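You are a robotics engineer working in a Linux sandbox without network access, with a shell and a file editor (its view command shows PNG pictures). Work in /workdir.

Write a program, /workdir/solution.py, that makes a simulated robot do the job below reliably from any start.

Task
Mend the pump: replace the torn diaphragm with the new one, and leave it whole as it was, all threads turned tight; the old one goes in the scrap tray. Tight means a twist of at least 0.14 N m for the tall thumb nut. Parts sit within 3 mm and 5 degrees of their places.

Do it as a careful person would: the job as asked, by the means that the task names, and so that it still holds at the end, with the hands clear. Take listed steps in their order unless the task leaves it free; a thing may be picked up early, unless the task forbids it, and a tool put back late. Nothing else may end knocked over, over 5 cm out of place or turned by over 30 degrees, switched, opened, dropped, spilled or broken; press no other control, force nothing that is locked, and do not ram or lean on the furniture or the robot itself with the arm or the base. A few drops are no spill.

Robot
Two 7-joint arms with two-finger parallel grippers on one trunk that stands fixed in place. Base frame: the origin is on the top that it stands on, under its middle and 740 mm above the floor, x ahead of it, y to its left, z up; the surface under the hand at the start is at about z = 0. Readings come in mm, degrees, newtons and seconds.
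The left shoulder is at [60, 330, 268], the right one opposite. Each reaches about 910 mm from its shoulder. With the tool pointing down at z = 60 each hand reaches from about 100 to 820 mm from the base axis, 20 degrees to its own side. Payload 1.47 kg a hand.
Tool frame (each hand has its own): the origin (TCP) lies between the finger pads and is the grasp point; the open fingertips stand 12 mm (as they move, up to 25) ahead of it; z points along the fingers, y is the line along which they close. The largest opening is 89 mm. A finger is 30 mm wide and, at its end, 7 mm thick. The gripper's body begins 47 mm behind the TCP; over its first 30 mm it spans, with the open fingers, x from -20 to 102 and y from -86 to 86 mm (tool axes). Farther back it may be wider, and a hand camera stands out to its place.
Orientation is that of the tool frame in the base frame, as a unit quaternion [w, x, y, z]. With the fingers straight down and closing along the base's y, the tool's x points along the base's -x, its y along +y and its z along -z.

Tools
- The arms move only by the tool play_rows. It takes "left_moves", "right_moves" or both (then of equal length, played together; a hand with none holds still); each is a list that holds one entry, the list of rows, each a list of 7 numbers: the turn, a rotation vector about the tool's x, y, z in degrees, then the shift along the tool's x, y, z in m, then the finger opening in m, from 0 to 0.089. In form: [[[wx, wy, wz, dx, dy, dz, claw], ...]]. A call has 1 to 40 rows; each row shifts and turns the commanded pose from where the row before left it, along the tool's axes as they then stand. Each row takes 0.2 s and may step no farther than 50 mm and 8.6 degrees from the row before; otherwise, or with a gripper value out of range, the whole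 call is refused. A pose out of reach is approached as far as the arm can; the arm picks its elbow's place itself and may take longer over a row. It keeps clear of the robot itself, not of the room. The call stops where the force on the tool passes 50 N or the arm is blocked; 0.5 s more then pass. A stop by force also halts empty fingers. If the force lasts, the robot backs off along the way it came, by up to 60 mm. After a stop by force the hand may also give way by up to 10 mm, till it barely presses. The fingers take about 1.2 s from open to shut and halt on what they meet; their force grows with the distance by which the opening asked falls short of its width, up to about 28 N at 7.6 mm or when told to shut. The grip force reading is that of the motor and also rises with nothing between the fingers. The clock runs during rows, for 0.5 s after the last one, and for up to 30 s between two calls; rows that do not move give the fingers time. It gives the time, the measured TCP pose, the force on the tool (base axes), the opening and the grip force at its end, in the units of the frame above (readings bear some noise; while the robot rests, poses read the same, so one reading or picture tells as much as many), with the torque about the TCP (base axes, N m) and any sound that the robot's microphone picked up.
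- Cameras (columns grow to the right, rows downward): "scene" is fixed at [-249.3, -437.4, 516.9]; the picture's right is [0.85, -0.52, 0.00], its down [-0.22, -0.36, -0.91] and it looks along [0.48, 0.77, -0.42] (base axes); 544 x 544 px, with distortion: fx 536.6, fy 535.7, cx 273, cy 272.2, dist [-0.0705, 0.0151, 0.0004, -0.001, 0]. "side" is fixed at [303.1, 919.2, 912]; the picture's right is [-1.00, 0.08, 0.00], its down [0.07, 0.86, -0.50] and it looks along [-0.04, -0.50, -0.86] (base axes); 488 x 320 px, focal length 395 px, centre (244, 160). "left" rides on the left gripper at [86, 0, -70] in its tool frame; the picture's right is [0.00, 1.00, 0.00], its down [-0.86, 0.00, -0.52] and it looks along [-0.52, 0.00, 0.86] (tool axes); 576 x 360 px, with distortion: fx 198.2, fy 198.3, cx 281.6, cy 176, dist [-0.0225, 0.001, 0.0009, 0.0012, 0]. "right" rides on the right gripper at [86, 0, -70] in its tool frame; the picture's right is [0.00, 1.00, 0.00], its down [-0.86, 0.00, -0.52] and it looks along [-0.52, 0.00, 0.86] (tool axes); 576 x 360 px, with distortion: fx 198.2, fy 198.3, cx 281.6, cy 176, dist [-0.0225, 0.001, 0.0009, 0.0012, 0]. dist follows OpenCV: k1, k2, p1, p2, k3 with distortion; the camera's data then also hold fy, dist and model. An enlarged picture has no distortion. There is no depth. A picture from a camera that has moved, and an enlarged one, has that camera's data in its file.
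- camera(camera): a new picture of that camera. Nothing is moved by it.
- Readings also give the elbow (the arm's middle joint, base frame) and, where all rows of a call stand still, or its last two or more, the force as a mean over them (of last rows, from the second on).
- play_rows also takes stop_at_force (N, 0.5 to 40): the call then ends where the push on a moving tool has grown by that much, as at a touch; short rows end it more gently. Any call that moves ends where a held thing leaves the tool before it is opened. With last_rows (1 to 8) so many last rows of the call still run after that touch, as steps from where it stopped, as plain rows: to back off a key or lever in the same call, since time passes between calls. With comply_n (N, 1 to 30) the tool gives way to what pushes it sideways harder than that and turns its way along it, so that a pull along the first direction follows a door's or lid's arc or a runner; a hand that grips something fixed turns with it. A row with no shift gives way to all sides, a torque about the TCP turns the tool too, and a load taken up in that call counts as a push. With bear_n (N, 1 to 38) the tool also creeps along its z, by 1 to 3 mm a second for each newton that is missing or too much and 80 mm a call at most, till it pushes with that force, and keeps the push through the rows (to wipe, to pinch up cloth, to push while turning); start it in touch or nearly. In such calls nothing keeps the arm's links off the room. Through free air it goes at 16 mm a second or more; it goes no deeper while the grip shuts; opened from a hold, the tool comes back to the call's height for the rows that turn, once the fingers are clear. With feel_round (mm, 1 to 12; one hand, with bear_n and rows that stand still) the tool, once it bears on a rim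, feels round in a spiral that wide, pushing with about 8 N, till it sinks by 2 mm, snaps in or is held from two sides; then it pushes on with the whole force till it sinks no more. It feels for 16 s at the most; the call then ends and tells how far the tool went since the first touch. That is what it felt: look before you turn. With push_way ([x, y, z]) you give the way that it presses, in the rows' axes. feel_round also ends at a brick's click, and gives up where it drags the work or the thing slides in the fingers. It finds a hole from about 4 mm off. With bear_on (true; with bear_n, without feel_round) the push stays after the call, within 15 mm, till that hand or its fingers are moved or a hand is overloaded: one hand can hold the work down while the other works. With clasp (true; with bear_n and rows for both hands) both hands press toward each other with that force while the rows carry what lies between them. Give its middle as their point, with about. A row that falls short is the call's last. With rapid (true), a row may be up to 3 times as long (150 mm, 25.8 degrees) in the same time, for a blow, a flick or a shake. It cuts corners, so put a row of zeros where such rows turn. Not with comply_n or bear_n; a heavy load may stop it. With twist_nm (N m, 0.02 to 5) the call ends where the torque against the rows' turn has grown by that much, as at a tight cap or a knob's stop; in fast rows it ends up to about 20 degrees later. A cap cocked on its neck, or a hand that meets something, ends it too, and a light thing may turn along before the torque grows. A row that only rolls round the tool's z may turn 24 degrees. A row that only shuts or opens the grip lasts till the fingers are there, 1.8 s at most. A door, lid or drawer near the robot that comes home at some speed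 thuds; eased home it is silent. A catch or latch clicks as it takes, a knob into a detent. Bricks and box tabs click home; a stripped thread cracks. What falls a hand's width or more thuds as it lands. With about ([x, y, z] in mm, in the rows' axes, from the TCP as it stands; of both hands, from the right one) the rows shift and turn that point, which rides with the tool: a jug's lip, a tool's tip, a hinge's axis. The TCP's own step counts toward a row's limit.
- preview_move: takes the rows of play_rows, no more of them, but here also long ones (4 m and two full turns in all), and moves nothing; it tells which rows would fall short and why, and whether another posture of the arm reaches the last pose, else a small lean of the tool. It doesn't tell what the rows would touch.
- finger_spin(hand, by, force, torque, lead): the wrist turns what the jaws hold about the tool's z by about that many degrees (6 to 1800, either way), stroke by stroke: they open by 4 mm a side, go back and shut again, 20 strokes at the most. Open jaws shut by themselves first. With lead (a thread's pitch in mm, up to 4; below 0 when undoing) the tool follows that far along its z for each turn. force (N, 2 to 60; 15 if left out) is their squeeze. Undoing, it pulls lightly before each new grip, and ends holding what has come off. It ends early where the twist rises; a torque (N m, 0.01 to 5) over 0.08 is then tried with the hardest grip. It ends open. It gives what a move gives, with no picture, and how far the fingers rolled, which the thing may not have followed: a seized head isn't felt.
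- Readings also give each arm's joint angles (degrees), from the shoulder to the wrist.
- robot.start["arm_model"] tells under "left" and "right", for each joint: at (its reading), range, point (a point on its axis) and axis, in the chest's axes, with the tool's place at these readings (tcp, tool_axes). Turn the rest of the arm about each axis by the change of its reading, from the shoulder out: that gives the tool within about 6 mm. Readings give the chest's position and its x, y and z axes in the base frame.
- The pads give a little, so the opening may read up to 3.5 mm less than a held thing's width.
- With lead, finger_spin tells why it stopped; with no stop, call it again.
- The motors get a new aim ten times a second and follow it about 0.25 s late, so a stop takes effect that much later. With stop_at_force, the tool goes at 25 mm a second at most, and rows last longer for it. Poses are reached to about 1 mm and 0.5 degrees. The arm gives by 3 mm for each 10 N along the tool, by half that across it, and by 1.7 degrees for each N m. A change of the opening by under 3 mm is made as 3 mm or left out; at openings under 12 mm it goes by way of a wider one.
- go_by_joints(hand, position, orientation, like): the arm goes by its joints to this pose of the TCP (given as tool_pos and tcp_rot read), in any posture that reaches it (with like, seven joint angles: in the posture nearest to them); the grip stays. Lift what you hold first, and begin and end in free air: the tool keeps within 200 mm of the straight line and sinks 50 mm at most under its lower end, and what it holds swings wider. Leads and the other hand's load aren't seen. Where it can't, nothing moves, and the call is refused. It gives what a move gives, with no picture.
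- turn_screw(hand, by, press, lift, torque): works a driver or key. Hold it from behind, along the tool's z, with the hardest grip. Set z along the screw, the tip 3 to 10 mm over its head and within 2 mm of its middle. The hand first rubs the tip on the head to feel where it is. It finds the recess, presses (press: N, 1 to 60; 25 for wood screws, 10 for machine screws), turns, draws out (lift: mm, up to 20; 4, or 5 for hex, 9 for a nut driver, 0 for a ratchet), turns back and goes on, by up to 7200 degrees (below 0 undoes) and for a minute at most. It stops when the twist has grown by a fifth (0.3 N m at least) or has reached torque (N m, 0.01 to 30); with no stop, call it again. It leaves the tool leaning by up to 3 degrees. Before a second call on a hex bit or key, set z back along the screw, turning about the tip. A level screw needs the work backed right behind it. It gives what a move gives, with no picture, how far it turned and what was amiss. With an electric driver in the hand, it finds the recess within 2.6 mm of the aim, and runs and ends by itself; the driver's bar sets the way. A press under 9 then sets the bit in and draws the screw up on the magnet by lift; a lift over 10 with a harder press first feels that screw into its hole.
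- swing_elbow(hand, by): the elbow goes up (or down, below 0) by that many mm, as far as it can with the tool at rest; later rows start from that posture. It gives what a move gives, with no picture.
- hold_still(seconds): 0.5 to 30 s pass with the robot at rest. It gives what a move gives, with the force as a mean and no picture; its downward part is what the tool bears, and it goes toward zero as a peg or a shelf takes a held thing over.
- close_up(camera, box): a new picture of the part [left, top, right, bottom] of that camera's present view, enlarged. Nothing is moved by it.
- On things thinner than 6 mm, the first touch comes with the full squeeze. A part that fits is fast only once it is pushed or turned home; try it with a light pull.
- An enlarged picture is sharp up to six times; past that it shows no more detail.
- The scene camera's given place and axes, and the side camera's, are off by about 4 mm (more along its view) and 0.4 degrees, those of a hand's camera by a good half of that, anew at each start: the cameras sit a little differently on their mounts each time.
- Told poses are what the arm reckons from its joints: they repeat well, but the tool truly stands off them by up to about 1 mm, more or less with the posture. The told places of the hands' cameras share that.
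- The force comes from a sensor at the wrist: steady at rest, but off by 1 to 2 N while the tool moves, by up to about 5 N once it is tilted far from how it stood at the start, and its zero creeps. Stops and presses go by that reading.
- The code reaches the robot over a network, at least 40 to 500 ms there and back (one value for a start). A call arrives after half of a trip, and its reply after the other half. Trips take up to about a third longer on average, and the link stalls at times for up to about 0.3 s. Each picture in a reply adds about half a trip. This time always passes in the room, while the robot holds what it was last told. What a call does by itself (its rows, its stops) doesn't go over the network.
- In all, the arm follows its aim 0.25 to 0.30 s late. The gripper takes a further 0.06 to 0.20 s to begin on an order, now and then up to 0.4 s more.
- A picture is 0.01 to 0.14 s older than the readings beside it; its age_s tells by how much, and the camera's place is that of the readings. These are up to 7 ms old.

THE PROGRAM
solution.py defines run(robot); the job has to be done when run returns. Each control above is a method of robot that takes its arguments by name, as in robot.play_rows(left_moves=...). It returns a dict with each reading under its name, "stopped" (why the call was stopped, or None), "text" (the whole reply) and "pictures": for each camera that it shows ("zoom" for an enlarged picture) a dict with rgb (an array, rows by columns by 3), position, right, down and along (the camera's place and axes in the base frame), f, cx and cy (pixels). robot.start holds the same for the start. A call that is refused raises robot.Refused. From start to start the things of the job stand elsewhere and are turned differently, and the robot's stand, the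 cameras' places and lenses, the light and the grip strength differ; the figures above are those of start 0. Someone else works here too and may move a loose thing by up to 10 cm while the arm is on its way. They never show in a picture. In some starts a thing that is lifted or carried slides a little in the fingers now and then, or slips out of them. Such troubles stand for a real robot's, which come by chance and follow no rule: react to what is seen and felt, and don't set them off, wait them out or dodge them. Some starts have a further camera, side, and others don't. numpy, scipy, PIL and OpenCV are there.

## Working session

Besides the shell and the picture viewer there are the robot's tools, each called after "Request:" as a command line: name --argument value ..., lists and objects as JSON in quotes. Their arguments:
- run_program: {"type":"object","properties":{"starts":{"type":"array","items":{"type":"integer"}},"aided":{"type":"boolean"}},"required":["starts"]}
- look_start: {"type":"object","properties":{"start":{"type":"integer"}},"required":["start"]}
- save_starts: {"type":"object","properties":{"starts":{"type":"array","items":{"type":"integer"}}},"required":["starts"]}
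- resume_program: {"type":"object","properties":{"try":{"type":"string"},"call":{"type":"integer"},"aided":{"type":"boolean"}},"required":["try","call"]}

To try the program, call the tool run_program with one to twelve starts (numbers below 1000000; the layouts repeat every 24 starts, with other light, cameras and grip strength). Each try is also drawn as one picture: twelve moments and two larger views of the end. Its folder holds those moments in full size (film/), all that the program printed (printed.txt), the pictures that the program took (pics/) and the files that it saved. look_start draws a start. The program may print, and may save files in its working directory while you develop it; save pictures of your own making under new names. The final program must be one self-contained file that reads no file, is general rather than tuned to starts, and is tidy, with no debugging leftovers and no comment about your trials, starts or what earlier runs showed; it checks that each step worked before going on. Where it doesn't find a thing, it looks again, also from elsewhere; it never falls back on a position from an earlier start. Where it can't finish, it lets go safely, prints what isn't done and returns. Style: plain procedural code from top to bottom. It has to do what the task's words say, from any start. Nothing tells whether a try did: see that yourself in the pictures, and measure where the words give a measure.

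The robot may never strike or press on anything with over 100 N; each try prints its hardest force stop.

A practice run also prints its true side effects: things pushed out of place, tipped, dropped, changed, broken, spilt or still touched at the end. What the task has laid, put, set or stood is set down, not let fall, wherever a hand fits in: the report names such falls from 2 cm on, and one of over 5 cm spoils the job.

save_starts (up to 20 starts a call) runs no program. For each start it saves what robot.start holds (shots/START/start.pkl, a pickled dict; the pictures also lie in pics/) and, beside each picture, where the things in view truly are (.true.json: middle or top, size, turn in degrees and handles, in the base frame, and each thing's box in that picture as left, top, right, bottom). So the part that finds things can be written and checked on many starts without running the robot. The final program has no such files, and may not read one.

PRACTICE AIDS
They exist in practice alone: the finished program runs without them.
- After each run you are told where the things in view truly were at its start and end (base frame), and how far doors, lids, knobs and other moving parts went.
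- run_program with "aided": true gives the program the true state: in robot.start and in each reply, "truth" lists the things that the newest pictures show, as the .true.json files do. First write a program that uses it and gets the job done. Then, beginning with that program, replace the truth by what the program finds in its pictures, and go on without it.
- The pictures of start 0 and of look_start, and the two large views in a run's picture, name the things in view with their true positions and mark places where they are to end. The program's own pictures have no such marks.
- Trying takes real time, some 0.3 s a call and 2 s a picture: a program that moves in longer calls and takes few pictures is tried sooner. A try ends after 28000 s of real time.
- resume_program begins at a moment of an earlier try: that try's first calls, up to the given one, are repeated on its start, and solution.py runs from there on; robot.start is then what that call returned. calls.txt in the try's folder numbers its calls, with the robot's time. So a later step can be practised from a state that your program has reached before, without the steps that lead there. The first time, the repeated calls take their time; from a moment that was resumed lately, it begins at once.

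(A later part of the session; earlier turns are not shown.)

```bash
cd /workdir; cat src/d_job.py
```

```text
# ---------------------------------------------------------------- finding the things

ON_PUMP = 50


def photograph(bot, point=None, size=0, hiding=(), load=False):
    """A picture by the working hand's camera: all of its view, or the part within size of a point.

    What the hand holds is masked out, unless it is the load that is to be looked at.
    """
    if point is None:
        pic = call(bot, "camera", camera=bot.hand)["pictures"][bot.hand]
    else:
        (place, axes), lens = measured(bot), bot.robot.start["pictures"][bot.hand]
        lens = dict(lens, position=place + axes @ CAMERA_AT, axes=CAMERA_AXES @ axes.T, mount=np.zeros(6))
        frame = np.array(lens["rgb"].shape[1::-1])
        zoom = np.clip(2 * size * lens["f"] / np.linalg.norm(point[:3] - lens["position"]) / frame[1], 1 / 6, 0.85)
        half = zoom * frame / 2
        middle = np.clip(project(lens, point[:3]), half, frame - half)
        pic = call(bot, "close_up", camera=bot.hand, box=[*map(float, middle - half), *map(float, middle + half)])
        pic = pic["pictures"]["zoom"]
    if bot.held and not load:
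        part = PARTS[bot.held]
        round_it = disc(max(s.radius for s in part.shape) + 2, -4, part.shape[-1].high, None)
        hiding = [*hiding, *corners([round_it], above(here(bot), -part.grip))]
    return prepare(pic, bot.mount[bot.hand], max(reading(bot, "gripper_width"), 0), bot.tint.get(bot.hand), hiding)


def take_hand(bot, hand):
    bot.hand = hand
    bot.aim, bot.opening = measured(bot), float(np.clip(reading(bot, "gripper_width"), 0, 89))


def survey(bot):
    """Raise the hand where it stands and look all round."""
    pose = here(bot)
    pose[2] = 470
    move(bot, pose, 40)
    pose, views = polar_here(bot), []
    for roll in np.copysign(1, pose[3]) * np.array([135, 45, -45, -135]):
        by_joints(bot, np.array([*pose[:3], roll, 0]))
        views.append(photograph(bot))
    bot.tint[bot.hand] = np.median([view["table"][1:3] for view in views], 0)
    bot.views += views


def stand_aside(bot):
    """Draw the hand in over its own base, out of the other's way."""
    outward, _, _, roll, _ = polar_here(bot)
    if not by_joints(bot, np.array([outward, 150, 540, roll, 0])):
        raise Unfinished(f"the {bot.hand} arm finds no way aside")


def pump_shape(bot):
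    return PUMP + [s for name, seat in bot.fitted.items() for s in shifted(SHAPES[name], *seat)]


def pump_names(bot):
    return ["pump", *bot.fitted]


def pump_top(bot):
    return to_base(bot.at["pump"], [0, 0, 130])


def set_pump(bot, pose):
    bot.at["pump"] = pose
    for name, seat in bot.fitted.items():
        bot.at[name] = np.append(to_base(pose, seat), pose[3])


def set_fitted(bot, name, rise):
    bot.fitted[name] = np.add(PARTS[name].seat, [0.0, 0.0, rise])
    set_pump(bot, bot.at["pump"])


def off_seat(bot, name):
    """How far a part is from its place on the pump."""
    return np.linalg.norm(np.subtract(bot.fitted.get(name, np.inf), PARTS[name].seat))


def spot_in_views(bot, views, solids, step, yaws=range(0, 360, 8)):
    """The likeliest pose of a shape on the table, clear of the robot, in wide views."""
    poses, scores = search(views, solids, bot.table * [1, 1, 0, 0], 780, step, yaws, edges=0)
    possible = (on_table(bot, poses[..., :3]) > 0) & (gap(TRUNK, poses[..., :3]) > 35)
    return best_of(poses, np.where(possible, scores, -1))[0]


def find_table(bot):
    """The table's pose, mainly by its edges, since the floor may look alike. Both arms stand on it."""
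    poses, scores = search(bot.views, TABLE, np.array([50, 0, 0, 0]), 500, 10, np.arange(0, 180, 1.5), edges=8)
    feet = np.column_stack([list(BASES.values()), [0, 0]])
    fitting = [side_gap(TABLE[0], to_local(pose, feet)).max() < -30 for pose in poses.reshape(-1, 4)]
    return best_of(poses, np.where(fitting, scores.ravel(), -1))[0]


def find_things(bot):
    """Note roughly where the large things stand. The table's y points to its front, where the tray is."""
    bot.table = find_table(bot)
    set_pump(bot, spot_in_views(bot, bot.views, pump_shape(bot), 10))
    bot.at["tray"] = spot_in_views(bot, bot.views, TRAY, 10)
    bot.table[3] += 180 * (to_local(bot.table, bot.at["tray"][:3])[1] < 0)


def find_leaflet(bot):
    """Look from high over the back of the table for the leaflet that faces its front, so as to keep clear of it."""
    middle = to_base(bot.table, [0, -60, 470])
    spots = level_grid(middle, 6, 40, middle[2]).reshape(-1, 3)
    spots = spots[on_table(bot, spots) > 200]
    approach(bot, [rolled(bot, spot, 0, [0])[0] for spot in spots], prices=np.linalg.norm(spots - middle, axis=1))
    survey(bot)
    pose = spot_in_views(bot, bot.views[-4:], LEAFLET, 14, bot.table[3] + np.arange(140, 221, 8))
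    bot.at["leaflet"], _ = best_of(*search(bot.views, LEAFLET, pose, 60, 4, pose[3] + np.arange(-12, 13, 1.5)))


def view_from_above(bot, point, heights, shun=()):
    """Bring the camera over a point, best at the first of the heights and at a yaw well away from those to shun."""
    goals, prices = [], []
    for (rank, height), back, yaw in itertools.product(enumerate(heights), (40, 0, -60), range(0, 360, 20)):
        goals.append([*(point[:2] - back * unit(yaw)), point[2] + height, yaw, 0])
        prices.append(25 * rank + 0.4 * abs(back - 40) + 3 * max([0, *(100 - abs(wrap(yaw - old)) for old in shun)]))
    return approach(bot, goals, prices=np.array(prices)) is not None


def check_pump(bot):
    """Measure the pump's place anew from where the hand is. False if it isn't seen where it was."""
    pics, solids, slack = [photograph(bot, pump_top(bot) + [0, 0, 15], 75)], pump_shape(bot), (1.5, 1.5, 0.5, 0.7)
    fits = [refine(pics, solids, bot.at["pump"], slack)]
    if fits[0][2] < 0.68:
        fits.append(refine(pics, solids, locate(pics, solids, bot.at["pump"], 15, 10)[0], slack))
    pose, _, share = max(fits, key=lambda fit: fit[2])
    if share > 0.55:
        set_pump(bot, pose)
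    return share > 0.55


def calibrate(bot):
    """Work out how the camera sits on the hand, from views of the pump at several yaws."""
    for least in (0.75, 0.7, 0.6):
        find(bot, "pump")
        pics, yaws = [], []
        for _ in range(4):
            if pics:
                view_from_above(bot, pump_top(bot), (120, 170), yaws[1:] or yaws)
            pics.append(photograph(bot, pump_top(bot), 80))
            bot.views.append(photograph(bot))
            yaws.append(here(bot)[3])
        pose, mount, share = fit_mount(pics, pump_shape(bot), bot.at["pump"])
        if share > least:
            bot.mount[bot.hand] = mount
            return set_pump(bot, pose)
    raise Unfinished("the pump doesn't look as it should")


def see_pump(bot, guess, span):
    pic = photograph(bot, to_base(guess, [0, 0, 130]), span + 40)
    pose, score = locate([pic], pump_shape(bot), guess, span, 40 if span < 150 else 180)
    if score > 0.3:
        set_pump(bot, pose)
    return score > 0.3


def see(bot, name, guess, span):
    """Look from where the hand is for a loose thing within a span of a guess, and note where it is."""
    if name == "pump":
        return see_pump(bot, guess, span)
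    others = [other for other in ("pump", *PARTS) if other not in (name, bot.held, *bot.astray)]
    pieces = [piece for other in others for piece in corners(SHAPES[other], bot.at[other])]
    pic = photograph(bot, guess[:3] + [0, 0, 10], span + 53, [p for p in pieces if p[:, 2].max() > guess[2] + 2])
    near_board = name in PARTS and np.linalg.norm(guess[:2] - bot.at["board"][:2]) < span + 150
    turn = 0 if "diaphragm" in name else 20 if span < 30 else 180
    fits = []
    for height in {guess[2]} if guess[2] > ON_PUMP else {guess[2], 0, near_board * BOARD[0].high}:
        start = np.array([*guess[:2], height, guess[3]])
        if name in NUTS:
            fits.append((*locate_nut(pic, start, span), height))
        else:
            fits.append((*locate([pic], SHAPES[name], start, span, turn), UPRIGHT, height))
    pose, score, tilt, height = max(fits, key=lambda fit: fit[1])
    if score < (0.66 if name in NUTS else 0.45 if name in PARTS else 0.25):
        return False
    bot.at[name], bot.tilt[name] = np.array([*pose[:2], height, pose[3]]), tilt
    bot.astray.discard(name)
    return True


def see_on_pump(bot, name):
    """Look from where the hand is for a part that has slipped onto the pump: in its place, over it or beside it."""
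    part, pump = PARTS[name], bot.at["pump"]
    pic = photograph(bot, pump_top(bot) + [0, 0, 15], 75)
    on_studs = STUD_TOP - part.seat[2]
    fits = []
    for rise in (LOOSE,) if name in NUTS else (0, 5) if part.yaws is None else (0, on_studs / 2, on_studs):
        start = np.append(to_base(pump, np.add(part.seat, [0, 0, rise])), pump[3])
        span = 20 if rise and name not in NUTS else 4
        fits.append((*locate([pic], part.shape, start, span, 10 * bool(part.yaws)), rise))
    pose, score, rise = max(fits, key=lambda fit: fit[1])
    if score < 0.5:
        return name in NUTS and see(bot, name, pump + [0, 0, part.seat[2], 0], 45)
    bot.astray.discard(name)
    bot.tilt[name] = UPRIGHT
    set_fitted(bot, name, rise)
    if np.linalg.norm(pose[:2] - bot.at[name][:2]) > 2.2:
        bot.fitted[name][:2] = to_local(pump, pose[:3])[:2]
        set_pump(bot, pump)
    return True


def look_round(bot, name, last):
    """Look from high up at all of the table that the arm can work on, the places near the last one first."""
    spots = level_grid(last, 5, 200, 0).reshape(-1, 3)
    for spot in sorted(spots[on_table(bot, spots) > -50], key=lambda spot: np.linalg.norm(spot - last[:3])):
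        outward = spot[:2] - BASES[bot.hand]
        distance = np.linalg.norm(outward)
        if 150 < distance < 650:
            lookout = np.append(BASES[bot.hand] + outward * min(1, 330 / distance), 390)
            approach(bot, rolled(bot, lookout, 0, (-110, -80, 80, 110)))
            if see(bot, name, np.append(spot, 0), 160 if name == "pump" else 120):
                return True
    return False


def look_for(bot, name):
    """Look for a thing that may not be where it was: near there from several sides, then all over the table."""
    last, top = bot.at[name] * [1, 1, 0, 1], np.array([0, 0, 130 if name == "pump" else 0])
    near_pump = name in PARTS and np.linalg.norm(last[:2] - pump_top(bot)[:2]) < 130
    yaws = []
    for _ in range(3 * near_pump):
        view_from_above(bot, pump_top(bot), (100, 140), yaws)
        yaws.append(here(bot)[3])
        if see_on_pump(bot, name):
            return True
    yaws = []
    beside_pump = [np.array([*to_base(bot.at["pump"], [x, y, 0])[:2], 0, 0]) for x in (10, -130) for y in (-100, 100)]
    for spot, span in [(last, 110), (last, 180), (last, 250), *[(spot, 90) for spot in beside_pump if name in NUTS]]:
        view_from_above(bot, spot[:3] + top, (180, 220, 130), yaws[-2:])
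        yaws.append(here(bot)[3])
        if see(bot, name, spot, span):
            return True
    return look_round(bot, name, last)


def find(bot, name):
    if not look_for(bot, name):
        raise Unfinished(f"the {name} isn't found")


# ---------------------------------------------------------------- handling the parts

LEAN = 12
TRIES = 12


def seat_lean(bot, name):
    """The hand's lean at a part's seat: outward where that lies close under the arm's shoulder."""
    point = to_base(bot.at["pump"], np.add(PARTS[name].seat, [0, 0, PARTS[name].grip - 5]))
    cramped = np.linalg.norm(point[:2] - BASES[bot.hand]) < 148 or not forearm(bot, pinch(point, 0))[1]
    return LEAN * cramped


def pump_grips(bot, name, seat, yaws=None):
    """Hand poses that hold a part at a place on the pump; if no yaws against the pump are given, at all that fit."""
    part, pump, lean = PARTS[name], bot.at["pump"], bot.held_lean if bot.held else seat_lean(bot, name)
    if yaws is None:
        yaws = TOWARD_STUDS if lean and "diaphragm" in name else part.pump_yaws
    return np.array([pinch(to_base(pump, np.add(seat, [0, 0, part.grip])), pump[3] + yaw, lean) for yaw in yaws])


def outward_prices(bot, goals):
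    """A leaning hand does best with the wrist outermost."""
    return 2 * np.abs(polar(bot, goals)[:, 3]) * (goals[:, 4] > 0)


def can_tip(tilt, yaw, lean):
    """Whether a fallen nut can be tipped toward upright if gripped at this yaw against its own and this lean."""
    return lean > 0 and (tilt == UPSIDE_DOWN or tilt == LYING and abs(wrap(yaw)) < 90)


def grips(bot, name):
    """The hand poses that grip a part where it is, and their prices: best are those that suit its seat too."""
    part, pose, tilt = PARTS[name], bot.at[name], bot.tilt.get(name)
    if name in bot.fitted:
        goals = pump_grips(bot, name, bot.fitted[name])
        return goals, outward_prices(bot, goals)
    yaws = np.array((0, 180) if tilt == LYING else part.yaws or range(0, 360, 15))
    prices = np.zeros(len(yaws))
    if part.yaws:
        there = pump_grips(bot, name, part.seat, yaws)
        prices = 8 * np.maximum(20 - clearance(bot, there, pump_names(bot)), 0) \
            + 8 * np.maximum(np.abs(polar(bot, there)[:, 3]) - 120, 0) \
            + sum(400 * (np.abs(wrap(yaws - yaw)) < 10) for other, yaw in bot.unsuited if other == name)
    choices, suited = list(itertools.product(zip(yaws, prices), (0, LEAN, -LEAN, 2 * LEAN))), seat_lean(bot, name)
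    goals = np.array([pinch(pose[:3] + [0, 0, part.grip], pose[3] + yaw, lean) for (yaw, _), lean in choices])
    prices = [-2000 - 5 * lean if can_tip(tilt, yaw, lean) else price + (1000 + 5 * abs(lean)) * (lean != suited)
              for (yaw, price), lean in choices]
    return goals, np.array(prices)


def rough_grips(bot, name):
    """Hand poses, with prices, that take hold of an awkwardly lying part somehow, only to bring it into the open."""
    pose = bot.at[name]
    height = FINGER_TIP + 1 if PARTS[name].wide > 2 * SHAPES[name][0].radius else PARTS[name].grip
    choices = np.array(list(itertools.product(range(0, 360, 15), range(-4 * LEAN, 3 * LEAN + 1, LEAN), (0, -8, 8))))
    goals = [pinch(pose[:3] + [*(aside * unit(pose[3] + yaw)), height], pose[3] + yaw, lean)
             for yaw, lean, aside in choices]
    return np.array(goals), np.abs(unit(2 * choices[:, 0])[:, 1]) * 20 + np.abs(choices[:, 1:]) @ [1.5, 4]


def reach_for(bot, name, grips_of, hover):
    """Go over a part and look at it once more from there. Gives the hand's pose for the grip, or None.

    If it doesn't show from there, it will do that it has just been found in the same place from elsewhere.
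    """
    rough, unmoved = grips_of == rough_grips, False
    for _ in range(TRIES):
        goals, prices = grips_of(bot, name)
        skip = pump_names(bot) if name in bot.fitted else [name, "board", "tray"]
        goal = approach(bot, goals, hover, skip, prices, rough)
        if goal is None and rough:
            goal = approach(bot, goals, hover, [*skip, *(set(PARTS) - set(bot.fitted))], prices, rough)
< truncated lines 323-404 >
...):
    """Open the jaws on a part that stands, and rise."""
    name, bot.held = bot.held, None
    bot.fallen.discard(name)
    set_jaws(bot, max(PARTS[name].opening, reading(bot, "gripper_width") + 8))
    move(bot, above(here(bot), rise), 15)


def set_down(bot, goal, height):
    """Lower the held part to a surface at about this height. If it is felt to stand, leave it there and look at it."""
    name = bot.held
    move(bot, above(goal, 30))
    if bot.held and lower(bot, above(goal, -10)) < goal[2] - 7:
        move(bot, above(goal, 30))
    elif bot.held:
        place = goal[:2] - FINGER_TIP * unit(goal[4])[1] * unit(goal[3])
        bot.at[name] = np.array([*place, height, goal[3] - bot.held_yaw])
        let_go(bot, 55)
        if not see(bot, name, bot.at[name], 12 if bot.held_well else 30):
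            bot.astray.add(name)


def parking_poses(bot):
    """Hand poses, with prices, that put the held part on the table where it can be gripped properly afterwards.

    A fallen nut is tipped onto its foot, or else laid so that it can be.
    """
    name, lying, goals, prices = bot.held, bot.tilt.get(bot.held) == LYING, [], []
    ways = [(roll, bot.held_lean, 2 * abs(wrap(roll - bot.held_yaw)) * lying) for roll in range(-135, 136, 30)]
    if bot.tips:
        ways = [(roll, bot.held_lean - LYING + short, 10 * short + 5 * abs(roll))
                for roll in (0, -20, 20) for short in (0, 5, 10)] + [(*way[:2], 2000 + way[2]) for way in ways]
    for (spot, price), (roll, lean, extra) in itertools.product(free_spots(bot, name), ways):
        goals += rolled(bot, spot + [0, 0, PARTS[name].grip], lean, [roll])
        cramped = max(400 - np.linalg.norm(spot[:2] - BASES[bot.hand]), 0) * (lean < -2 * LEAN)
        prices.append(price + extra + 5 * cramped)
    goals = np.reshape(goals, (-1, 5))
    proper = goals * [1, 1, 0, 1, 0] + [0, 0, PARTS[name].grip + 2, 0, seat_lean(bot, name)]
    return goals, prices + 20 * np.maximum(10 - clearance(bot, proper), 0) * (not bot.held_well)


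def park(bot):
    """Put the held part on the table, best not where it has been put before."""
    name = bot.held
    for _ in range(5):
        goals, prices = parking_poses(bot)
        goal = approach(bot, goals, 30, prices=prices) if len(goals) else None
        if goal is not None:
            bot.parked.append((name, goal[:3] * [1, 1, 0]))
            set_down(bot, goal, 0)
        if not bot.held:
            return
    raise Unfinished(f"there is no place to put the {name}")


def held_offset(bot):
    """How the held part has shifted and turned in the jaws, as far as that is clearly seen."""
    part, place, yaw = PARTS[bot.held], reading(bot, "tool_pos"), here(bot)[3]
    meant = np.append(place - pinch(np.array([0, 0, part.grip]), yaw, bot.held_lean)[:3], yaw - bot.held_yaw)
    pic = photograph(bot, place - [0, 0, 20], 60 if part.yaws else 30, load=True)
    slack = (2, 2, 3, 2) if part.yaws else (0.2, 0.2, 3, 0)
    fits = [refine([pic], part.shape, meant - [0, 0, slide, 0], slack) for slide in np.arange(0, most_slide(part), 4)]
    pose, _, share = max(fits, key=lambda fit: fit[2])
    return np.append(pose - meant, 0) * (share > 0.5)


def insert(bot):
    """Put the held part in its place on the pump, feeling for the studs if it lands on them.

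    It is let go only if it has gone down to the height of its seat, or a nut to the start of its thread.
    """
    name, part = bot.held, PARTS[bot.held]
    rise = LOOSE if name in NUTS else 0
    seat = np.add(part.seat, [0, 0, rise])
    on_studs = STUD_TOP - seat[2]
    hover = on_studs + most_slide(part) + 9
    for _ in range(3):
        goals = pump_grips(bot, name, seat, [bot.held_yaw] if part.yaws else None)
        goal = approach(bot, goals, hover, pump_names(bot), outward_prices(bot, goals), squeeze=True)
        if bot.held and goal is None:
            bot.unsuited.append((name, bot.held_yaw))
        if not bot.held or goal is None:
            return
        yaw = goal[3] - bot.at["pump"][3]
        if check_pump(bot):
            break
        find(bot, "pump")
    else:
        return
    goal = pump_grips(bot, name, seat, [yaw])[0]
    if bot.held and "diaphragm" not in name:
        goal -= held_offset(bot)
    move(bot, above(goal, on_studs + 12), 8)
    for force in (4, 8, 12):
        short = lower(bot, above(goal, -3), force) - goal[2] if bot.held else 0
        if bot.held and (abs(short - on_studs) < 3.5 or "diaphragm" in name and 3.5 <= short < 7):
            play(bot, [[0] * 7] * 2, bear_n=5 if name in NUTS else 8, feel_round=4, push_way=downward(bot).tolist())
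            bot.aim = measured(bot)
            goal[[0, 1, 3]] = here(bot)[[0, 1, 3]]
            short = here(bot)[2] - goal[2]
        if short < 3.5:
            break
    if bot.held and short < 3.5:
        set_fitted(bot, name, rise)
        let_go(bot, 30 if name in NUTS else 70)
    else:
        move(bot, above(goal, hover), 10)


# ---------------------------------------------------------------- the thumb nuts

TURN_GRIP = 39.5
TURN_OPENING = 32


def turning_grips(bot, name):
    """Hand poses round a nut's head, with prices. Strokes swing the elbow least if they begin from the middle roll."""
    point = bot.at[name][:3] + [0, 0, TURN_GRIP]
    goals = np.array(rolled(bot, point)) + [0, 0, 0, 0, seat_lean(bot, name)]
    return goals, 2 * np.abs(polar(bot, goals)[:, 3])


def roll_rows(bot, angle, opening, rise=0, step=24):
    """Rows that turn the hand about the upright, anticlockwise as seen from above, while it rises."""
    up = -downward(bot)
    count = max(int(np.ceil(abs(angle) / (min(step, 8) if up[0] else step))), 1)
    totals = np.linspace(0, 1, count + 1)[:, None] * np.append(angle * up, rise * up)
    return [[*row, opening / 1000] for row in (np.diff(totals.round(1), axis=0) / np.repeat([1, 1000], 3)).tolist()]


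def stroke_rows(bot, angle):
    """Grip a nut, turn it along its thread of 1 mm pitch, let go and turn back."""
    return roll_rows(bot, 0, 0) + roll_rows(bot, angle, 0, angle / 360) \
        + roll_rows(bot, 0, TURN_OPENING) + roll_rows(bot, -angle, TURN_OPENING)


def straddle(bot, name, direction):
    """Set the open jaws about a nut's head and wind them back. Gives the angles of a stroke and of the winding."""
    set_jaws(bot, TURN_OPENING)
    for _ in range(3):
        goal = reach_for(bot, name, turning_grips, 24)
        if goal is None:
            raise Unfinished(f"the hand can't get at the {name}")
        move(bot, above(goal, 18))
        if lower(bot, goal, 5) < goal[2] + 2:
            break
        move(bot, above(goal, 24))
    else:
        raise Unfinished(f"the jaws don't get round the {name}")
    free = {}
    for way in (-1, 1):
        poses = goal + np.outer(way * np.arange(8, 81 if goal[4] else 300, 8), [0, 0, 0, 1, 0])
        rolls = polar_here(bot)[3] + poses[:, 3] - goal[3]
        clear = np.cumprod((clearance(bot, poses, pump_names(bot)) > -12) & (np.abs(rolls) < 150)).sum()
        reached = in_reach(bot, poses[:clear])[0] if clear else 0
        free[way] = 8 * (reached if reached == clear and not goal[4] else max(reached - 3, 0))
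    stroke = min(free[-1] + free[1], 240)
    if stroke < 16:
        raise Unfinished(f"there is no room to turn the {name}")
    back = np.clip(stroke / 2 + direction * polar_here(bot)[3], stroke - free[direction], free[-direction])
    play(bot, roll_rows(bot, -direction * back, TURN_OPENING))
    return direction * stroke, -direction * back


def withdraw(bot, wound):
    """Take the open jaws off a nut the way they came."""
    play(bot, roll_rows(bot, -wound, TURN_OPENING))
    move(bot, above(here(bot), 20))


def turn_back(bot, start):
    """Open the jaws where a stroke has stopped and go back to its start, a polar pose."""
    play(bot, roll_rows(bot, 0, TURN_OPENING) + roll_rows(bot, start[3] - polar_here(bot)[3], TURN_OPENING))
    move(bot, unpolar(bot, start))


def make_stroke(bot, start, angle, **options):
    """Make a stroke from a polar pose, which then follows the thread. Gives the angle that the nut was turned."""
    stopped = play(bot, stroke_rows(bot, angle), **options)
    turned = polar_here(bot)[3] - start[3] if stopped else angle
    start[2] = max(start[2] + turned / 360, PARTS[NUTS[0]].seat[2] + TURN_GRIP)
    if stopped:
        turn_back(bot, start)
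    elif np.linalg.norm(bot.aim[0] - unpolar(bot, start)[:3]) > 0.3:
        move(bot, unpolar(bot, start))
    return turned


def unscrew(bot, name):
    """Turn a nut back till it should sit loose on its stud."""
    stroke, wound = straddle(bot, name, 1)
    start, rise = polar_here(bot), off_seat(bot, name)
    for _ in range(int(3600 / stroke)):
        if rise < LOOSE + 0.6:
            rise += make_stroke(bot, start, stroke) / 360
    withdraw(bot, wound)
    set_fitted(bot, name, LOOSE)


def slow_stroke(bot, start, angle, **options):
    """Make a slow stroke from a polar pose. Gives whether the twist of the nut stopped it."""
    stopped = play(bot, roll_rows(bot, 0, 0) + roll_rows(bot, angle, 0, step=2), **options) or ""
    on_axis = np.linalg.norm(here(bot)[:2] - unpolar(bot, start)[:2]) < 2.5
    turn_back(bot, start)
    return "torque" in stopped and on_axis


def tighten(bot, stroke):
    """Turn a seated nut on till the twist needed is felt, then as far as the jaws hold. Gives whether it was felt."""
    start, angle = polar_here(bot), max(stroke, -48)
    felt = any(slow_stroke(bot, start, angle, twist_nm=twist) for twist in (0.24, 0.2, 0.17, 0.15))
    if felt:
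        slow_stroke(bot, start, angle)
    return felt


def fasten(bot, name):
    """Run a nut down its stud and turn it tight. If it binds early it is backed off; if never, it is looked for."""
    stroke, wound = straddle(bot, name, -1)
    start, rise, tight = polar_here(bot), off_seat(bot, name), False
    for _ in range(int(-4000 / stroke)):
        if not tight:
            turned = make_stroke(bot, start, stroke, twist_nm=0.1)
            rise += turned / 360
            tight = turned != stroke and tighten(bot, stroke)
    withdraw(bot, wound)
    set_fitted(bot, name, 0)
    if not tight:
        del bot.fitted[name]
        bot.astray.add(name)
    elif rise > 1:
        unscrew(bot, name)


# ---------------------------------------------------------------- the job

def get_ready(bot):
    """Find the things, pick the arm that is nearer to the pump and put the other out of the way."""
    for hand in BASES:
        take_hand(bot, hand)
        survey(bot)
    find_things(bot)
    near, far = sorted(BASES, key=lambda hand: np.linalg.norm(BASES[hand] - bot.at["pump"][:2]))
    take_hand(bot, far)
    stand_aside(bot)
    take_hand(bot, near)
    find_leaflet(bot)
    bot.at["board"] = spot_in_views(bot, bot.views, BOARD + shifted(NEW, 0, 0, BOARD[0].high), 7)
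    bot.at["new diaphragm"] = bot.at["board"] + [0, 0, BOARD[0].high, 0]
    calibrate(bot)
    find(bot, "new diaphragm")
    find(bot, "tray")


def take_off(bot, name):
    """Take a part off the pump and put it on the table. A nut that isn't found is looked for again when needed."""
    for _ in range(TRIES):
        if name in bot.astray and name in NUTS and not look_for(bot, name):
            return
        if name in bot.astray:
            find(bot, name)
        if bot.at[name][2] < ON_PUMP:
            return
        if name in NUTS and off_seat(bot, name) < LOOSE:
            unscrew(bot, name)
        if pick_up(bot, name):
            park(bot)
    raise Unfinished(f"the {name} doesn't come off")


def scrap(bot, name):
    """Take a part out of the pump and lay it in the tray."""
    floor = TRAY[0].high
    for _ in range(TRIES):
        if name in bot.astray:
            find(bot, name)
        if not bot.held and not pick_up(bot, name):
            continue
        tray, goals, prices = bot.at["tray"], [], []
        for x, y, lean in itertools.product((0, -18, 18), (0, -10, 10), (0, 6, 12, 18)):
            goals += rolled(bot, to_base(tray, [x, y, floor + PARTS[name].grip]), lean)
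            prices += [2 * np.hypot(x, y) + 20 * abs(lean - bot.held_lean)] * (len(goals) - len(prices))
        goal = approach(bot, goals, 55, ["tray"], np.array(prices))
        if bot.held and (goal is None or not see(bot, "tray", tray, 130)):
            find(bot, "tray")
        elif bot.held and np.linalg.norm(bot.at["tray"][:2] - tray[:2]) < 10:
            set_down(bot, goal, floor)
            if not bot.held and name not in bot.astray:
                return
    raise Unfinished(f"the {name} doesn't get into the tray")


def put_on(bot, name):
    """Put a part in its place on the pump; a nut is turned tight. What is gripped askew is first put down anew."""
    for _ in range(TRIES):
        if name in bot.astray:
            find(bot, name)
        if off_seat(bot, name) < 1 and name not in bot.fallen:
            return
        if name in NUTS and name not in bot.fallen and off_seat(bot, name) < LOOSE + 1:
            fasten(bot, name)
        elif pick_up(bot, name) and bot.held_well:
            insert(bot)
        if bot.held:
            park(bot)
    raise Unfinished(f"the {name} doesn't go into its place")


def leave_off(bot):
    """Put down what the hand holds and take the hand clear."""
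    try:
        if bot.held:
            park(bot)
    except (Unfinished, bot.robot.Refused):
        if lower(bot, above(here(bot), -here(bot)[2])) > 10 and bot.held:
            let_go(bot, 55)
    if "pump" in bot.at:
        view_from_above(bot, pump_top(bot), (200, 150))


def run(robot):
    bot = SimpleNamespace(robot=robot, reply=robot.start, views=[], tint={}, at={}, tilt={}, held=None,
                          astray=set(), fallen=set(), awkward=set(), unsuited=[], parked=[],
                          mount={hand: np.zeros(6) for hand in BASES},
                          fitted={name: part.seat for name, part in PARTS.items() if name != "new diaphragm"})
    steps = [*[(take_off, name, "take off") for name in (*NUTS, "pump head", "valve plate")],
             (scrap, "torn diaphragm", "scrap"),
             *[(put_on, name, "fit") for name in ("new diaphragm", "valve plate", "pump head", *NUTS)]]
    can_wait = [(scrap, "torn diaphragm"), *[(put_on, name) for name in NUTS]]
    try:
        get_ready(bot)
        while steps:
            step, name, _ = steps[0]
            try:
                step(bot, name)
            except Unfinished:
                if bot.held or "torn diaphragm" in bot.fitted or (step, name) not in can_wait:
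                    raise
                can_wait.remove((step, name))
                steps.append(steps[0])
            steps.pop(0)
        print("The pump is mended and the torn diaphragm lies in the scrap tray.")
    except (Unfinished, robot.Refused) as reason:
        print(f"Stopped: {reason}. Not done:", ", ".join(f"{verb} the {name}" for _, name, verb in steps))
    leave_off(bot)
```

```bash
cd /workdir; sed -n 318,408p src/d_job.py; cat src/z_debug.py
```

```text
        goals, prices = grips_of(bot, name)
        skip = pump_names(bot) if name in bot.fitted else [name, "board", "tray"]
        goal = approach(bot, goals, hover, skip, prices, rough)
        if goal is None and rough:
            goal = approach(bot, goals, hover, [*skip, *(set(PARTS) - set(bot.fitted))], prices, rough)
        if goal is None:
            return None
        straighten(bot, 10)
        tilt, place = bot.tilt.get(name), bot.at[name][:3]
        if not (check_pump(bot) if name in bot.fitted else see(bot, name, bot.at[name], 12) or unmoved):
            find(bot, "pump" if name in bot.fitted else name)
            unmoved = np.linalg.norm(bot.at[name][:3] - place) < 8
            continue
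        changes = grips_of(bot, name)[0] - goal
        changes[:, 3] = wrap(changes[:, 3])
        change = changes[np.all(goals == goal, 1)][0] if rough else min(changes, key=np.linalg.norm)
        change[3] *= not rough
        if np.linalg.norm(change) < 25 and (rough or bot.tilt.get(name) == tilt):
            return goal + change
    return None


def pick_up(bot, name):
    """Grip a part and lift it straight up till it is clear. Gives whether the hand then holds it.

    A loose part that the proper grip has failed on is taken roughly the next time.
    """
    part, seated = PARTS[name], name in bot.fitted
    rough = name in bot.awkward and not seated
    hover, opening = 55 if not seated else 30 if name in NUTS else 70, part.wide if rough else part.opening
    set_jaws(bot, opening)
    goal = reach_for(bot, name, rough_grips if rough else grips, hover)
    if goal is None and (rough or seated):
        raise Unfinished(f"the hand can't get at the {name}")
    if goal is None or seated != (name in bot.fitted):
        bot.awkward.add(name)
        return False
    move(bot, above(goal, hover if rough else max(hover - 20, 30)))
    if lower(bot, goal, 5) < goal[2] + (25 if rough else 6):
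        set_jaws(bot, 0)
    width = reading(bot, "gripper_width")
    if not (0.6 * part.width < width < opening - 2 if rough else abs(width - part.width) < 3):
        bot.fitted.pop(name, None)
        bot.astray.add(name)
        bot.awkward ^= {name}
    elif name in NUTS and seated and lower(bot, above(goal, 9), 5) < goal[2] + 7:
        move(bot, goal, 4)
        set_fitted(bot, name, LOOSE - 2)
    else:
        bot.held, bot.held_yaw, bot.held_lean = name, goal[3] - bot.at[name][3], goal[4]
        bot.held_well = not rough and not bot.tilt.get(name) and goal[4] == seat_lean(bot, name)
        bot.tips = not rough and can_tip(bot.tilt.get(name), bot.held_yaw, goal[4])
        bot.awkward.discard(name)
        bot.fitted.pop(name, None)
        move(bot, above(goal, STUD_TOP + 8 + most_slide(part) - bot.at[name][2] if seated else 30), 10)
        return bot.held is not None
    set_jaws(bot, opening)
    move(bot, above(goal, hover))
    return False


def free_spots(bot, name):
    """Places for a part on the bare table, each with its price: best near the pump, in the open and in easy reach."""
    base = BASES[bot.hand]
    reach = max(np.hypot(s.x, s.y) + s.radius for s in SHAPES[name])
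    grid = level_grid(base, 50, 12, 0)
    bare = np.max([paint_map([view], "table", grid) for view in bot.views], 0)
    bare = cv2.erode(cv2.blur(np.float32(bare), (2, 2)), np.ones((2 * int(reach / 12) + 3,) * 2))
    room = np.minimum(gap(TRUNK, grid + [0, 0, 5]), on_table(bot, grid) - 30)
    for other, pose in bot.at.items():
        if other != name:
            room = np.minimum(room, np.min([side_gap(s, to_local(pose, grid)) for s in SHAPES[other]], 0))
    distance = np.linalg.norm(grid[..., :2] - base, axis=-1)
    toward_mast = -np.sign(base[1]) * bearing(grid[..., :2] - base)
    shortfalls = ((200, 0.6 - bare), (2, reach + 60 - room), (2, 150 - to_walls(bot, grid)),
                  (3, 290 - distance), (5, distance - 490), (25, toward_mast - 78))
    price = np.linalg.norm(grid - bot.at["pump"][:3], axis=-1) + sum(k * np.maximum(x, 0) for k, x in shortfalls)
    price += sum(200 * (np.linalg.norm(grid - spot, axis=-1) < 100) for other, spot in bot.parked if other == name)
    price[(room < reach + 32) | (distance < 230) | (distance > 600)] = np.inf
    spots = []
    while price.min() < np.inf and len(spots) < 100:
        spots.append((grid.reshape(-1, 3)[price.argmin()], price.min()))
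        price[np.linalg.norm(grid - spots[-1][0], axis=-1) < 35] = np.inf
    return spots


def let_go(bot, rise):
    """Open the jaws on a part that stands, and rise."""
    name, bot.held = bot.held, None
    bot.fallen.discard(name)
    set_jaws(bot, max(PARTS[name].opening, reading(bot, "gripper_width") + 8))


# ==== debug wrappers (development only)
import time as _t, traceback as _tb, pickle as _pk
np.set_printoptions(suppress=True, precision=2, linewidth=200)
_B = {}
def _log(*a):
    with open('log.txt', 'a') as f: print(f"{_B['bot'].reply['time']:6.1f}" if 'bot' in _B else '', '  ' * _B.get('d', 0), *a, file=f)
def _short(x):
    if isinstance(x, np.ndarray): return str(x.round(2)) if x.size < 8 else f'<{x.shape}>'
    if isinstance(x, (float, np.floating)): return f'{x:.2f}'
    if isinstance(x, tuple) and len(x) < 4: return '(' + ', '.join(_short(y) for y in x) + ')'
    if isinstance(x, (str, int, bool, np.bool_, np.integer, type(None))): return str(x)[:170]
    return '.'
def _wrap(name, enter=False):
    f = globals()[name]
    def g(*a, **k):
        if a and isinstance(a[0], SimpleNamespace): _B['bot'] = a[0]
        if enter: _log('>', name, *[_short(x) for x in a[1:] if _short(x) != '.'])
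        _B['d'] = _B.get('d', 0) + 1; t = _t.process_time()
        try: r = f(*a, **k)
        finally: _B['d'] -= 1
        if not (name in ('refine', 'locate') and _B.get('inloc')): _log(name, *[_short(x) for x in a[1:] if _short(x) != '.' and not enter], '->', _short(r if name != 'refine' or 'mount_slack' in k else r[::2]), f'cpu{_t.process_time() - t:.1f}' if _t.process_time() - t > 1 else '')
        return r
    globals()[name] = g
_locate0 = locate
def locate(*a):
    old = _B.get('inloc'); _B['inloc'] = True
    try: return _locate0(*a)
    finally: _B['inloc'] = old
for _n in ('get_ready', 'take_off', 'scrap', 'put_on', 'look_for', 'fasten', 'unscrew', 'insert', 'pick_up', 'park'): _wrap(_n, True)
for _n in ('locate', 'refine', 'approach', 'lower', 'straddle', 'tighten', 'see_on_pump', 'held_offset', 'spot_in_views', 'fit_mount', 'locate_nut'): _wrap(_n)
_straighten0 = straighten
def straighten(bot, *s):
    a = reading(bot, 'joint angles')[2]; _straighten0(bot, *s)
    if abs(a) > 20: _log('STRAIGHT', round(a), '->', reading(bot, 'joint angles').round())
_approach0 = approach
def approach(bot, *a, **k):
    r = _approach0(bot, *a, **k)
    if r is None:
        _B['k'] = _B.get('k', 0) + 1
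        if _B['k'] < 4: _pk.dump(({n: v for n, v in vars(bot).items() if n not in ('robot', 'views', 'picture', 'reply')}, {n: v for n, v in bot.reply.items() if n != 'pictures'}, a, k), open(f"fail{_B['k']}.pkl", 'wb'))
    return r
_photograph0 = photograph
def photograph(bot, *a, **k):
    pic = _photograph0(bot, *a, **k)
    import sys as _s
    _B.setdefault('meta', []).append(dict(by=_s._getframe(1).f_code.co_name, time=bot.reply['time'], at=dict(bot.at), fitted=dict(bot.fitted), held=bot.held, mount=pic['mount'], tint=bot.tint.get(bot.hand), width=float(reading(bot, 'gripper_width')), hand=here(bot), position=pic['position'], f=pic['f']))
    _pk.dump(_B['meta'], open('meta.pkl', 'wb'))
    return pic
_fit_mount0 = fit_mount
def fit_mount(*a):
    _B['inloc'] = True
    try: return _fit_mount0(*a)
    finally: _B['inloc'] = False
_call0 = call
def call(bot, tool, **k):
    _B['bot'] = bot; _B['n'] = _B.get('n', 0) + 1
    name = bot.held; r = _call0(bot, tool, **k)
    if name and not bot.held: _log('LOST', name, reading(bot, 'tool_pos'))
    if tool == 'preview_move' and 'short' in r['text']: _log('PREVIEW', len(k[bot.hand + '_moves'][0]), re.sub(r'(, \d+)+ ', '.. ', r['text'][r['text'].find('row'):])[:150].replace('\n', ' '))
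    if r.get('stopped'): _log('STOP', r['stopped'][11:90], reading(bot, 'tool_pos'), 'F', reading(bot, 'ft_force'), 'T', reading(bot, 'torque')[2], 'w', reading(bot, 'gripper_width'))
    if 'heard' in r['text']: _log('HEARD', r['text'][r['text'].find('heard'):][:40].replace('\n', ' '))
    if tool in ('close_up', 'camera'):
        tr = [(t['name'][:9], t['centre'], t['yaw'], t['tilt']) for t in r.get('truth', []) if 'centre' in t]
        new = [t for t in tr if t not in _B.setdefault('tr', [])]; _B['tr'] += new
        _log('pic call', _B['n'], 'at', reading(bot, 'tool_pos'), 'roll %.0f' % polar_here(bot)[3], 'elb %.0f' % ((reading(bot, 'elbow')[:2] - BASES[bot.hand]) @ unit(polar(bot, here(bot))[0] + 90)), *(['TRUTH', new] if new else []))
    return r
_make_stroke0 = make_stroke
def make_stroke(bot, start, angle, **k):
    r = _make_stroke0(bot, start, angle, **k); _B['turned'] = _B.get('turned', 0) + r
    _B['dev'] = max(_B.get('dev', 0), np.linalg.norm(reading(bot, 'tool_pos') - unpolar(bot, start)[:3])); return r
_withdraw0 = withdraw
def withdraw(bot, *a):
    _log('TURNED', round(_B.pop('turned', 0) / 360, 2), 'dev', round(_B.pop('dev', 0), 1), 'J', reading(bot, 'joint angles').round()); _withdraw0(bot, *a)
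_play0 = play
def play(bot, rows, **k):
    r = _play0(bot, rows, **k)
    if r == SHORT and 'bear_n' not in k: _log('SHORT', reading(bot, 'tool_pos'), bot.reply['text'][:200].replace('\n', ' '))
    return r
_run0 = run
def run(robot):
    try: _run0(robot)
    except Exception: _log(_tb.format_exc()); raise
    _log('END cpu', round(_t.process_time()))
```

```bash
cd /workdir; ls; ls runs 2>/dev/null | tail; find . -path '*042*' -maxdepth 3 | head -30; cat lg.sh; cat dev/escape_test.py
```

```text
__pycache__
build.sh
dev
drop.sh
drops.py
ed.py
final.py
lay.py
lg.sh
mapv.py
mont.py
mounts.json
pics
pl.py
recov.py
runs
sheet.py
shots
show.py
side.py
solution.py
solution_030.py
solution_039.py
solution_042.py
src
src_v1
src_v2
src_v3
src_v4
src_v5
src_v6
src_v7
src_v8
src_v9
start0
summ.py
t1.py
t10.py
t11.py
t12.py
t13.py
t14.py
t15.py
t16.py
t17.py
t2.py
t3.py
t4.py
t5.py
t6.py
t7.py
t8.py
t9.py
tables.json
truth24.json
truth24.py
vt.py
042_start3316
042_start3318
042_start3320
042_start3323
042_start3325
042_start3326
042_start3329
042_start3330
042_start3331
042_start3333
./solution_042.py
./runs/042_start3329
./runs/042_start3329/film
./runs/042_start3329/calls.txt
./runs/042_start3329/solution.py
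./runs/042_start3329/printed.txt
./runs/042_start3329/pics
./runs/042_start3329/film.png
./runs/042_start3330
./runs/042_start3330/film
./runs/042_start3330/calls.txt
./runs/042_start3330/solution.py
./runs/042_start3330/printed.txt
./runs/042_start3330/pics
./runs/042_start3330/film.png
./runs/042_start3333
./runs/042_start3333/film
./runs/042_start3333/calls.txt
./runs/042_start3333/solution.py
./runs/042_start3333/printed.txt
./runs/042_start3333/pics
./runs/042_start3333/film.png
./runs/042_start3313
./runs/042_start3313/film
./runs/042_start3313/calls.txt
./runs/042_start3313/solution.py
./runs/042_start3313/printed.txt
./runs/042_start3313/pics
./runs/042_start3313/film.png
./runs/042_start3318
#!/bin/sh
# lg.sh RUN START FROM TO [grep -v pattern]
awk -v a=$3 -v b=$4 '$1+0>=a && $1+0<=b' runs/$1_start$2/log.txt | grep -v "${5:-zzzz}" | sed 's/  */ /g; s/\[ /[/g; s/the force on the tool changed by as much as was asked[^[]*/touch /; s/(left hand): //; s/(right hand): //' | cut -c1-${W:-210}


def run(robot):
    s = robot.start
    bot = SimpleNamespace(robot=robot, reply=s, held=None)
    take_hand(bot, 'left')
    bot.opening = 0
    J = lambda: reading(bot, 'joint angles').round().tolist()
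    print('start', here(bot).round(), J(), 'elbow', reading(bot, 'elbow'))
    def try_flat(share):
        goal = polar_here(bot); pose = unpolar(bot, goal); now = reading(bot, 'joint angles')
        flat = now * [0, 1, 0, 1, 0, 1, 0] + np.array([-goal[0], 0, 0, 0, 0, 0, goal[3]])
        try:
            call(bot, 'go_by_joints', hand='left', position=pose[:3].tolist(), like=(now + share * (flat - now)).tolist(),
                 orientation=np.roll(Rotation.from_matrix(tool_axes(pose)).as_quat(), 1).tolist())
            bot.aim = measured(bot); print('  share', share, 'ok', J())
        except robot.Refused as e:
            print('  share', share, 'refused', str(e)[:170])
    try_flat(0.2); try_flat(1)
    for name, d in (('out', (0, 60, 0)), ('in', (0, -60, 0)), ('cw', (-9, 0, 0)), ('ccw', (9, 0, 0)), ('up', (0, 0, 60)), ('in120', (0, -120, 0)), ('up150', (0, 0, 150))):
        goal = unpolar(bot, polar_here(bot) + [*d, 0, 0]); start = here(bot); start[3] = goal[3] + wrap(start[3] - goal[3])
        poses = paced([start, goal], 15)
        print(name, in_reach(bot, poses), len(poses))
    r = call(bot, 'swing_elbow', hand='left', by=40); print('swing up', J(), reading(bot, 'elbow'), r['text'][:150].replace('\n', ' '))
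    bot.aim = measured(bot)
    try_flat(0.3)
    for k in range(4):
        print('step in', move(bot, unpolar(bot, polar_here(bot) + [0, -25, 0, 0, 0])), here(bot).round(), J())
        try_flat(0.3)
```

```bash
cd /workdir; sed -n 300,330p runs/042_start3330/calls.txt | cut -c1-250; cat runs/042_start3330/printed.txt; ls runs/042_start3330/pics | tail -12
cat > dev/print_test.py <<'EOF'
def run(robot):
    s = robot.start
    print(s.get('stopped'))
    print(s['text'][:1800])
EOF
cp dev/print_test.py solution.py
```

```text
300 667.2 s preview_move
301 671.0 s play_rows
302 673.5 s preview_move
303 676.4 s play_rows
304 677.5 s go_by_joints
305 678.5 s go_by_joints
306 679.5 s go_by_joints
307 680.5 s go_by_joints
308 681.8 s go_by_joints
309 682.8 s go_by_joints
310 683.7 s go_by_joints
311 684.5 s preview_move
312 687.0 s play_rows
313 687.2 s close_up
314 688.8 s play_rows
315 693.1 s play_rows
316 699.8 s play_rows
317 701.1 s play_rows
318 702.9 s play_rows
319 704.0 s play_rows
320 705.0 s go_by_joints
321 708.6 s go_by_joints
322 709.7 s preview_move
323 711.2 s go_by_joints
324 712.4 s go_by_joints
325 713.8 s go_by_joints
326 715.0 s go_by_joints
327 715.5 s preview_move
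328 719.8 s play_rows
Stopped: row 1 steps farther than a row can; nothing moved. Not done: fit the valve plate, fit the pump head, fit the first nut, fit the second nut, fit the third nut
298_zoom.json
298_zoom.png
308_zoom.json
308_zoom.png
317_zoom.json
317_zoom.png
322_zoom.json
322_zoom.png
342_zoom.json
342_zoom.png
376_zoom.json
376_zoom.png
```

Request:
resume_program --try "042_start3330" --call 321 --aided true

```text
start 3330: the program ran to its end; ended at 709 s after 0 calls; force stops 1, the hardest at 50 N; side effects: none; picture: runs/043_start3330/film.png
truly, at the start (base frame, mm): vacuum pump middle [234.0, 285.0, 78.0], turned -135.0 degrees; new diaphragm middle [-181.0, 19.0, 25.0], turned -140.0 degrees; valve plate middle [192.0, 243.0, 119.0], turned -135.0 degrees; pump head middle [186.0, 238.0, 139.0], turned -135.0 degrees; tall thumb nut middle [219.0, 215.0, 154.0], turned -135.0 degrees; tall thumb nut middle [205.0, 279.0, 154.0], turned -135.0 degrees; tall thumb nut middle [155.0, 229.0, 154.0], turned -135.0 degrees; scrap top [279.0, 550.0, 4.0], turned -158.0 degrees; pump leaflet middle [378.0, 31.0, 133.0], turned -135.0 degrees; scrap tray middle [279.0, 550.0, 13.0], turned -158.0 degrees
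truly, at the end (base frame, mm): vacuum pump middle [238.0, 312.0, 78.0], turned -145.0 degrees; new diaphragm middle [189.0, 277.0, 107.0], turned -49.0 degrees; valve plate middle [469.0, 545.0, 14.0], turned -77.0 degrees; pump head middle [467.0, 385.0, 18.0], turned -97.0 degrees; tall thumb nut middle [181.0, 66.0, 13.0], turned -29.0 degrees; tall thumb nut middle [335.0, 222.0, 13.0], turned 61.0 degrees; tall thumb nut middle [286.0, 162.0, 13.0], turned -173.0 degrees; torn diaphragm middle [281.0, 547.0, 11.0], turned -60.0 degrees; scrap top [279.0, 550.0, 4.0], turned -158.0 degrees; scrap tray middle [279.0, 550.0, 13.0], turned -158.0 degrees; pump leaflet middle [378.0, 31.0, 133.0], turned -135.0 degrees
stopped (left hand): the force on the tool passed its limit at 50 N (the readings are from after the stop); the commanded pose is now the measured one
time: 708.6
left_tool_pos: [229.2, 294.9, 161.6]
left_tcp_rot: [-0.255, 0.812, -0.418, -0.319]
left_ft_force: [-8.4, -4.8, -2.9]
left_torque: [0.24, -0.18, -0.21]
left_gripper_width: 26.5
left_grasp_force: 3.4
left_joint angles: [-66.9, 46.3, 112.0, 147.5, -37.4, 111.1, 24.5]
left_elbow: [182.2, 492.9, 485.0]
right_tool_pos: [157.1, -215.9, 540.0]
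right_tcp_rot: [-0.001, 0.735, -0.678, -0.001]
right_ft_force: [0.8, 0.6, 1.2]
right_torque: [-0.08, 0.1, 0.04]
right_gripper_width: 88.8
right_grasp_force: 0.1
right_joint angles: [43.8, -41.9, 1.6, 95.5, 1.6, 126.3, 131.4]
right_elbow: [-54.1, -436.8, 521.1]
chest position: [0.0, 0.0, 267.8]
chest axes: [[1.0, 0.0, 0.0], [0.0, 1.0, 0.0], [0.0, 0.0, 1.0]]
stops so far: 1, the hardest at 50 N
stopped (left hand): the force on the tool passed its limit at 50 N (the readings are from after the stop); the commanded pose is now the measured one
```

Request:
resume_program --try "042_start3330" --call 320

```text
start 3330: the program ran to its end; ended at 707 s after 0 calls; force stops 0; side effects: none; picture: runs/044_start3330/film.png
truly, at the start (base frame, mm): vacuum pump middle [234.0, 285.0, 78.0], turned -135.0 degrees; new diaphragm middle [-181.0, 19.0, 25.0], turned -140.0 degrees; valve plate middle [192.0, 243.0, 119.0], turned -135.0 degrees; pump head middle [186.0, 238.0, 139.0], turned -135.0 degrees; tall thumb nut middle [219.0, 215.0, 154.0], turned -135.0 degrees; tall thumb nut middle [205.0, 279.0, 154.0], turned -135.0 degrees; tall thumb nut middle [155.0, 229.0, 154.0], turned -135.0 degrees; scrap top [279.0, 550.0, 4.0], turned -158.0 degrees; pump leaflet middle [378.0, 31.0, 133.0], turned -135.0 degrees; scrap tray middle [279.0, 550.0, 13.0], turned -158.0 degrees
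truly, at the end (base frame, mm): vacuum pump middle [234.0, 285.0, 78.0], turned -135.0 degrees; new diaphragm middle [193.0, 242.0, 107.0], turned -33.0 degrees; valve plate middle [469.0, 545.0, 14.0], turned -77.0 degrees; pump head middle [467.0, 385.0, 18.0], turned -97.0 degrees; tall thumb nut middle [181.0, 66.0, 13.0], turned -29.0 degrees; tall thumb nut middle [335.0, 222.0, 13.0], turned 61.0 degrees; tall thumb nut middle [286.0, 162.0, 13.0], turned -173.0 degrees; torn diaphragm middle [281.0, 547.0, 11.0], turned -60.0 degrees; scrap top [279.0, 550.0, 4.0], turned -158.0 degrees; pump leaflet middle [378.0, 31.0, 133.0], turned -135.0 degrees; scrap tray middle [279.0, 550.0, 13.0], turned -158.0 degrees
None
time: 706.6
left_tool_pos: [193.8, 240.8, 201.9]
left_tcp_rot: [-0.04, 0.92, -0.377, -0.099]
left_ft_force: [-0.9, -0.9, -0.6]
left_torque: [0.15, -0.09, -0.05]
left_gripper_width: 25.2
left_grasp_force: 0.0
left_joint angles: [-80.6, 81.0, 137.4, 157.4, -34.2, 107.0, 41.3]
left_elbow: [141.2, 603.9, 352.0]
right_tool_pos: [157.1, -215.8, 540.0]
right_tcp_rot: [-0.001, 0.735, -0.678, -0.001]
right_ft_force: [0.4, 0.4, 1.0]
right_torque: [-0.06, 0.03, 0.04]
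right_gripper_width: 88.8
right_grasp_force: 0.1
right_joint angles: [43.8, -41.9, 1.6, 95.5, 1.6, 126.3, 131.4]
right_elbow: [-54.1, -436.8, 521.1]
chest position: [0.0, 0.0, 267.8]
chest axes: [[1.0, 0.0, 0.0], [0.0, 1.0, 0.0], [0.0, 0.0, 1.0]]
```

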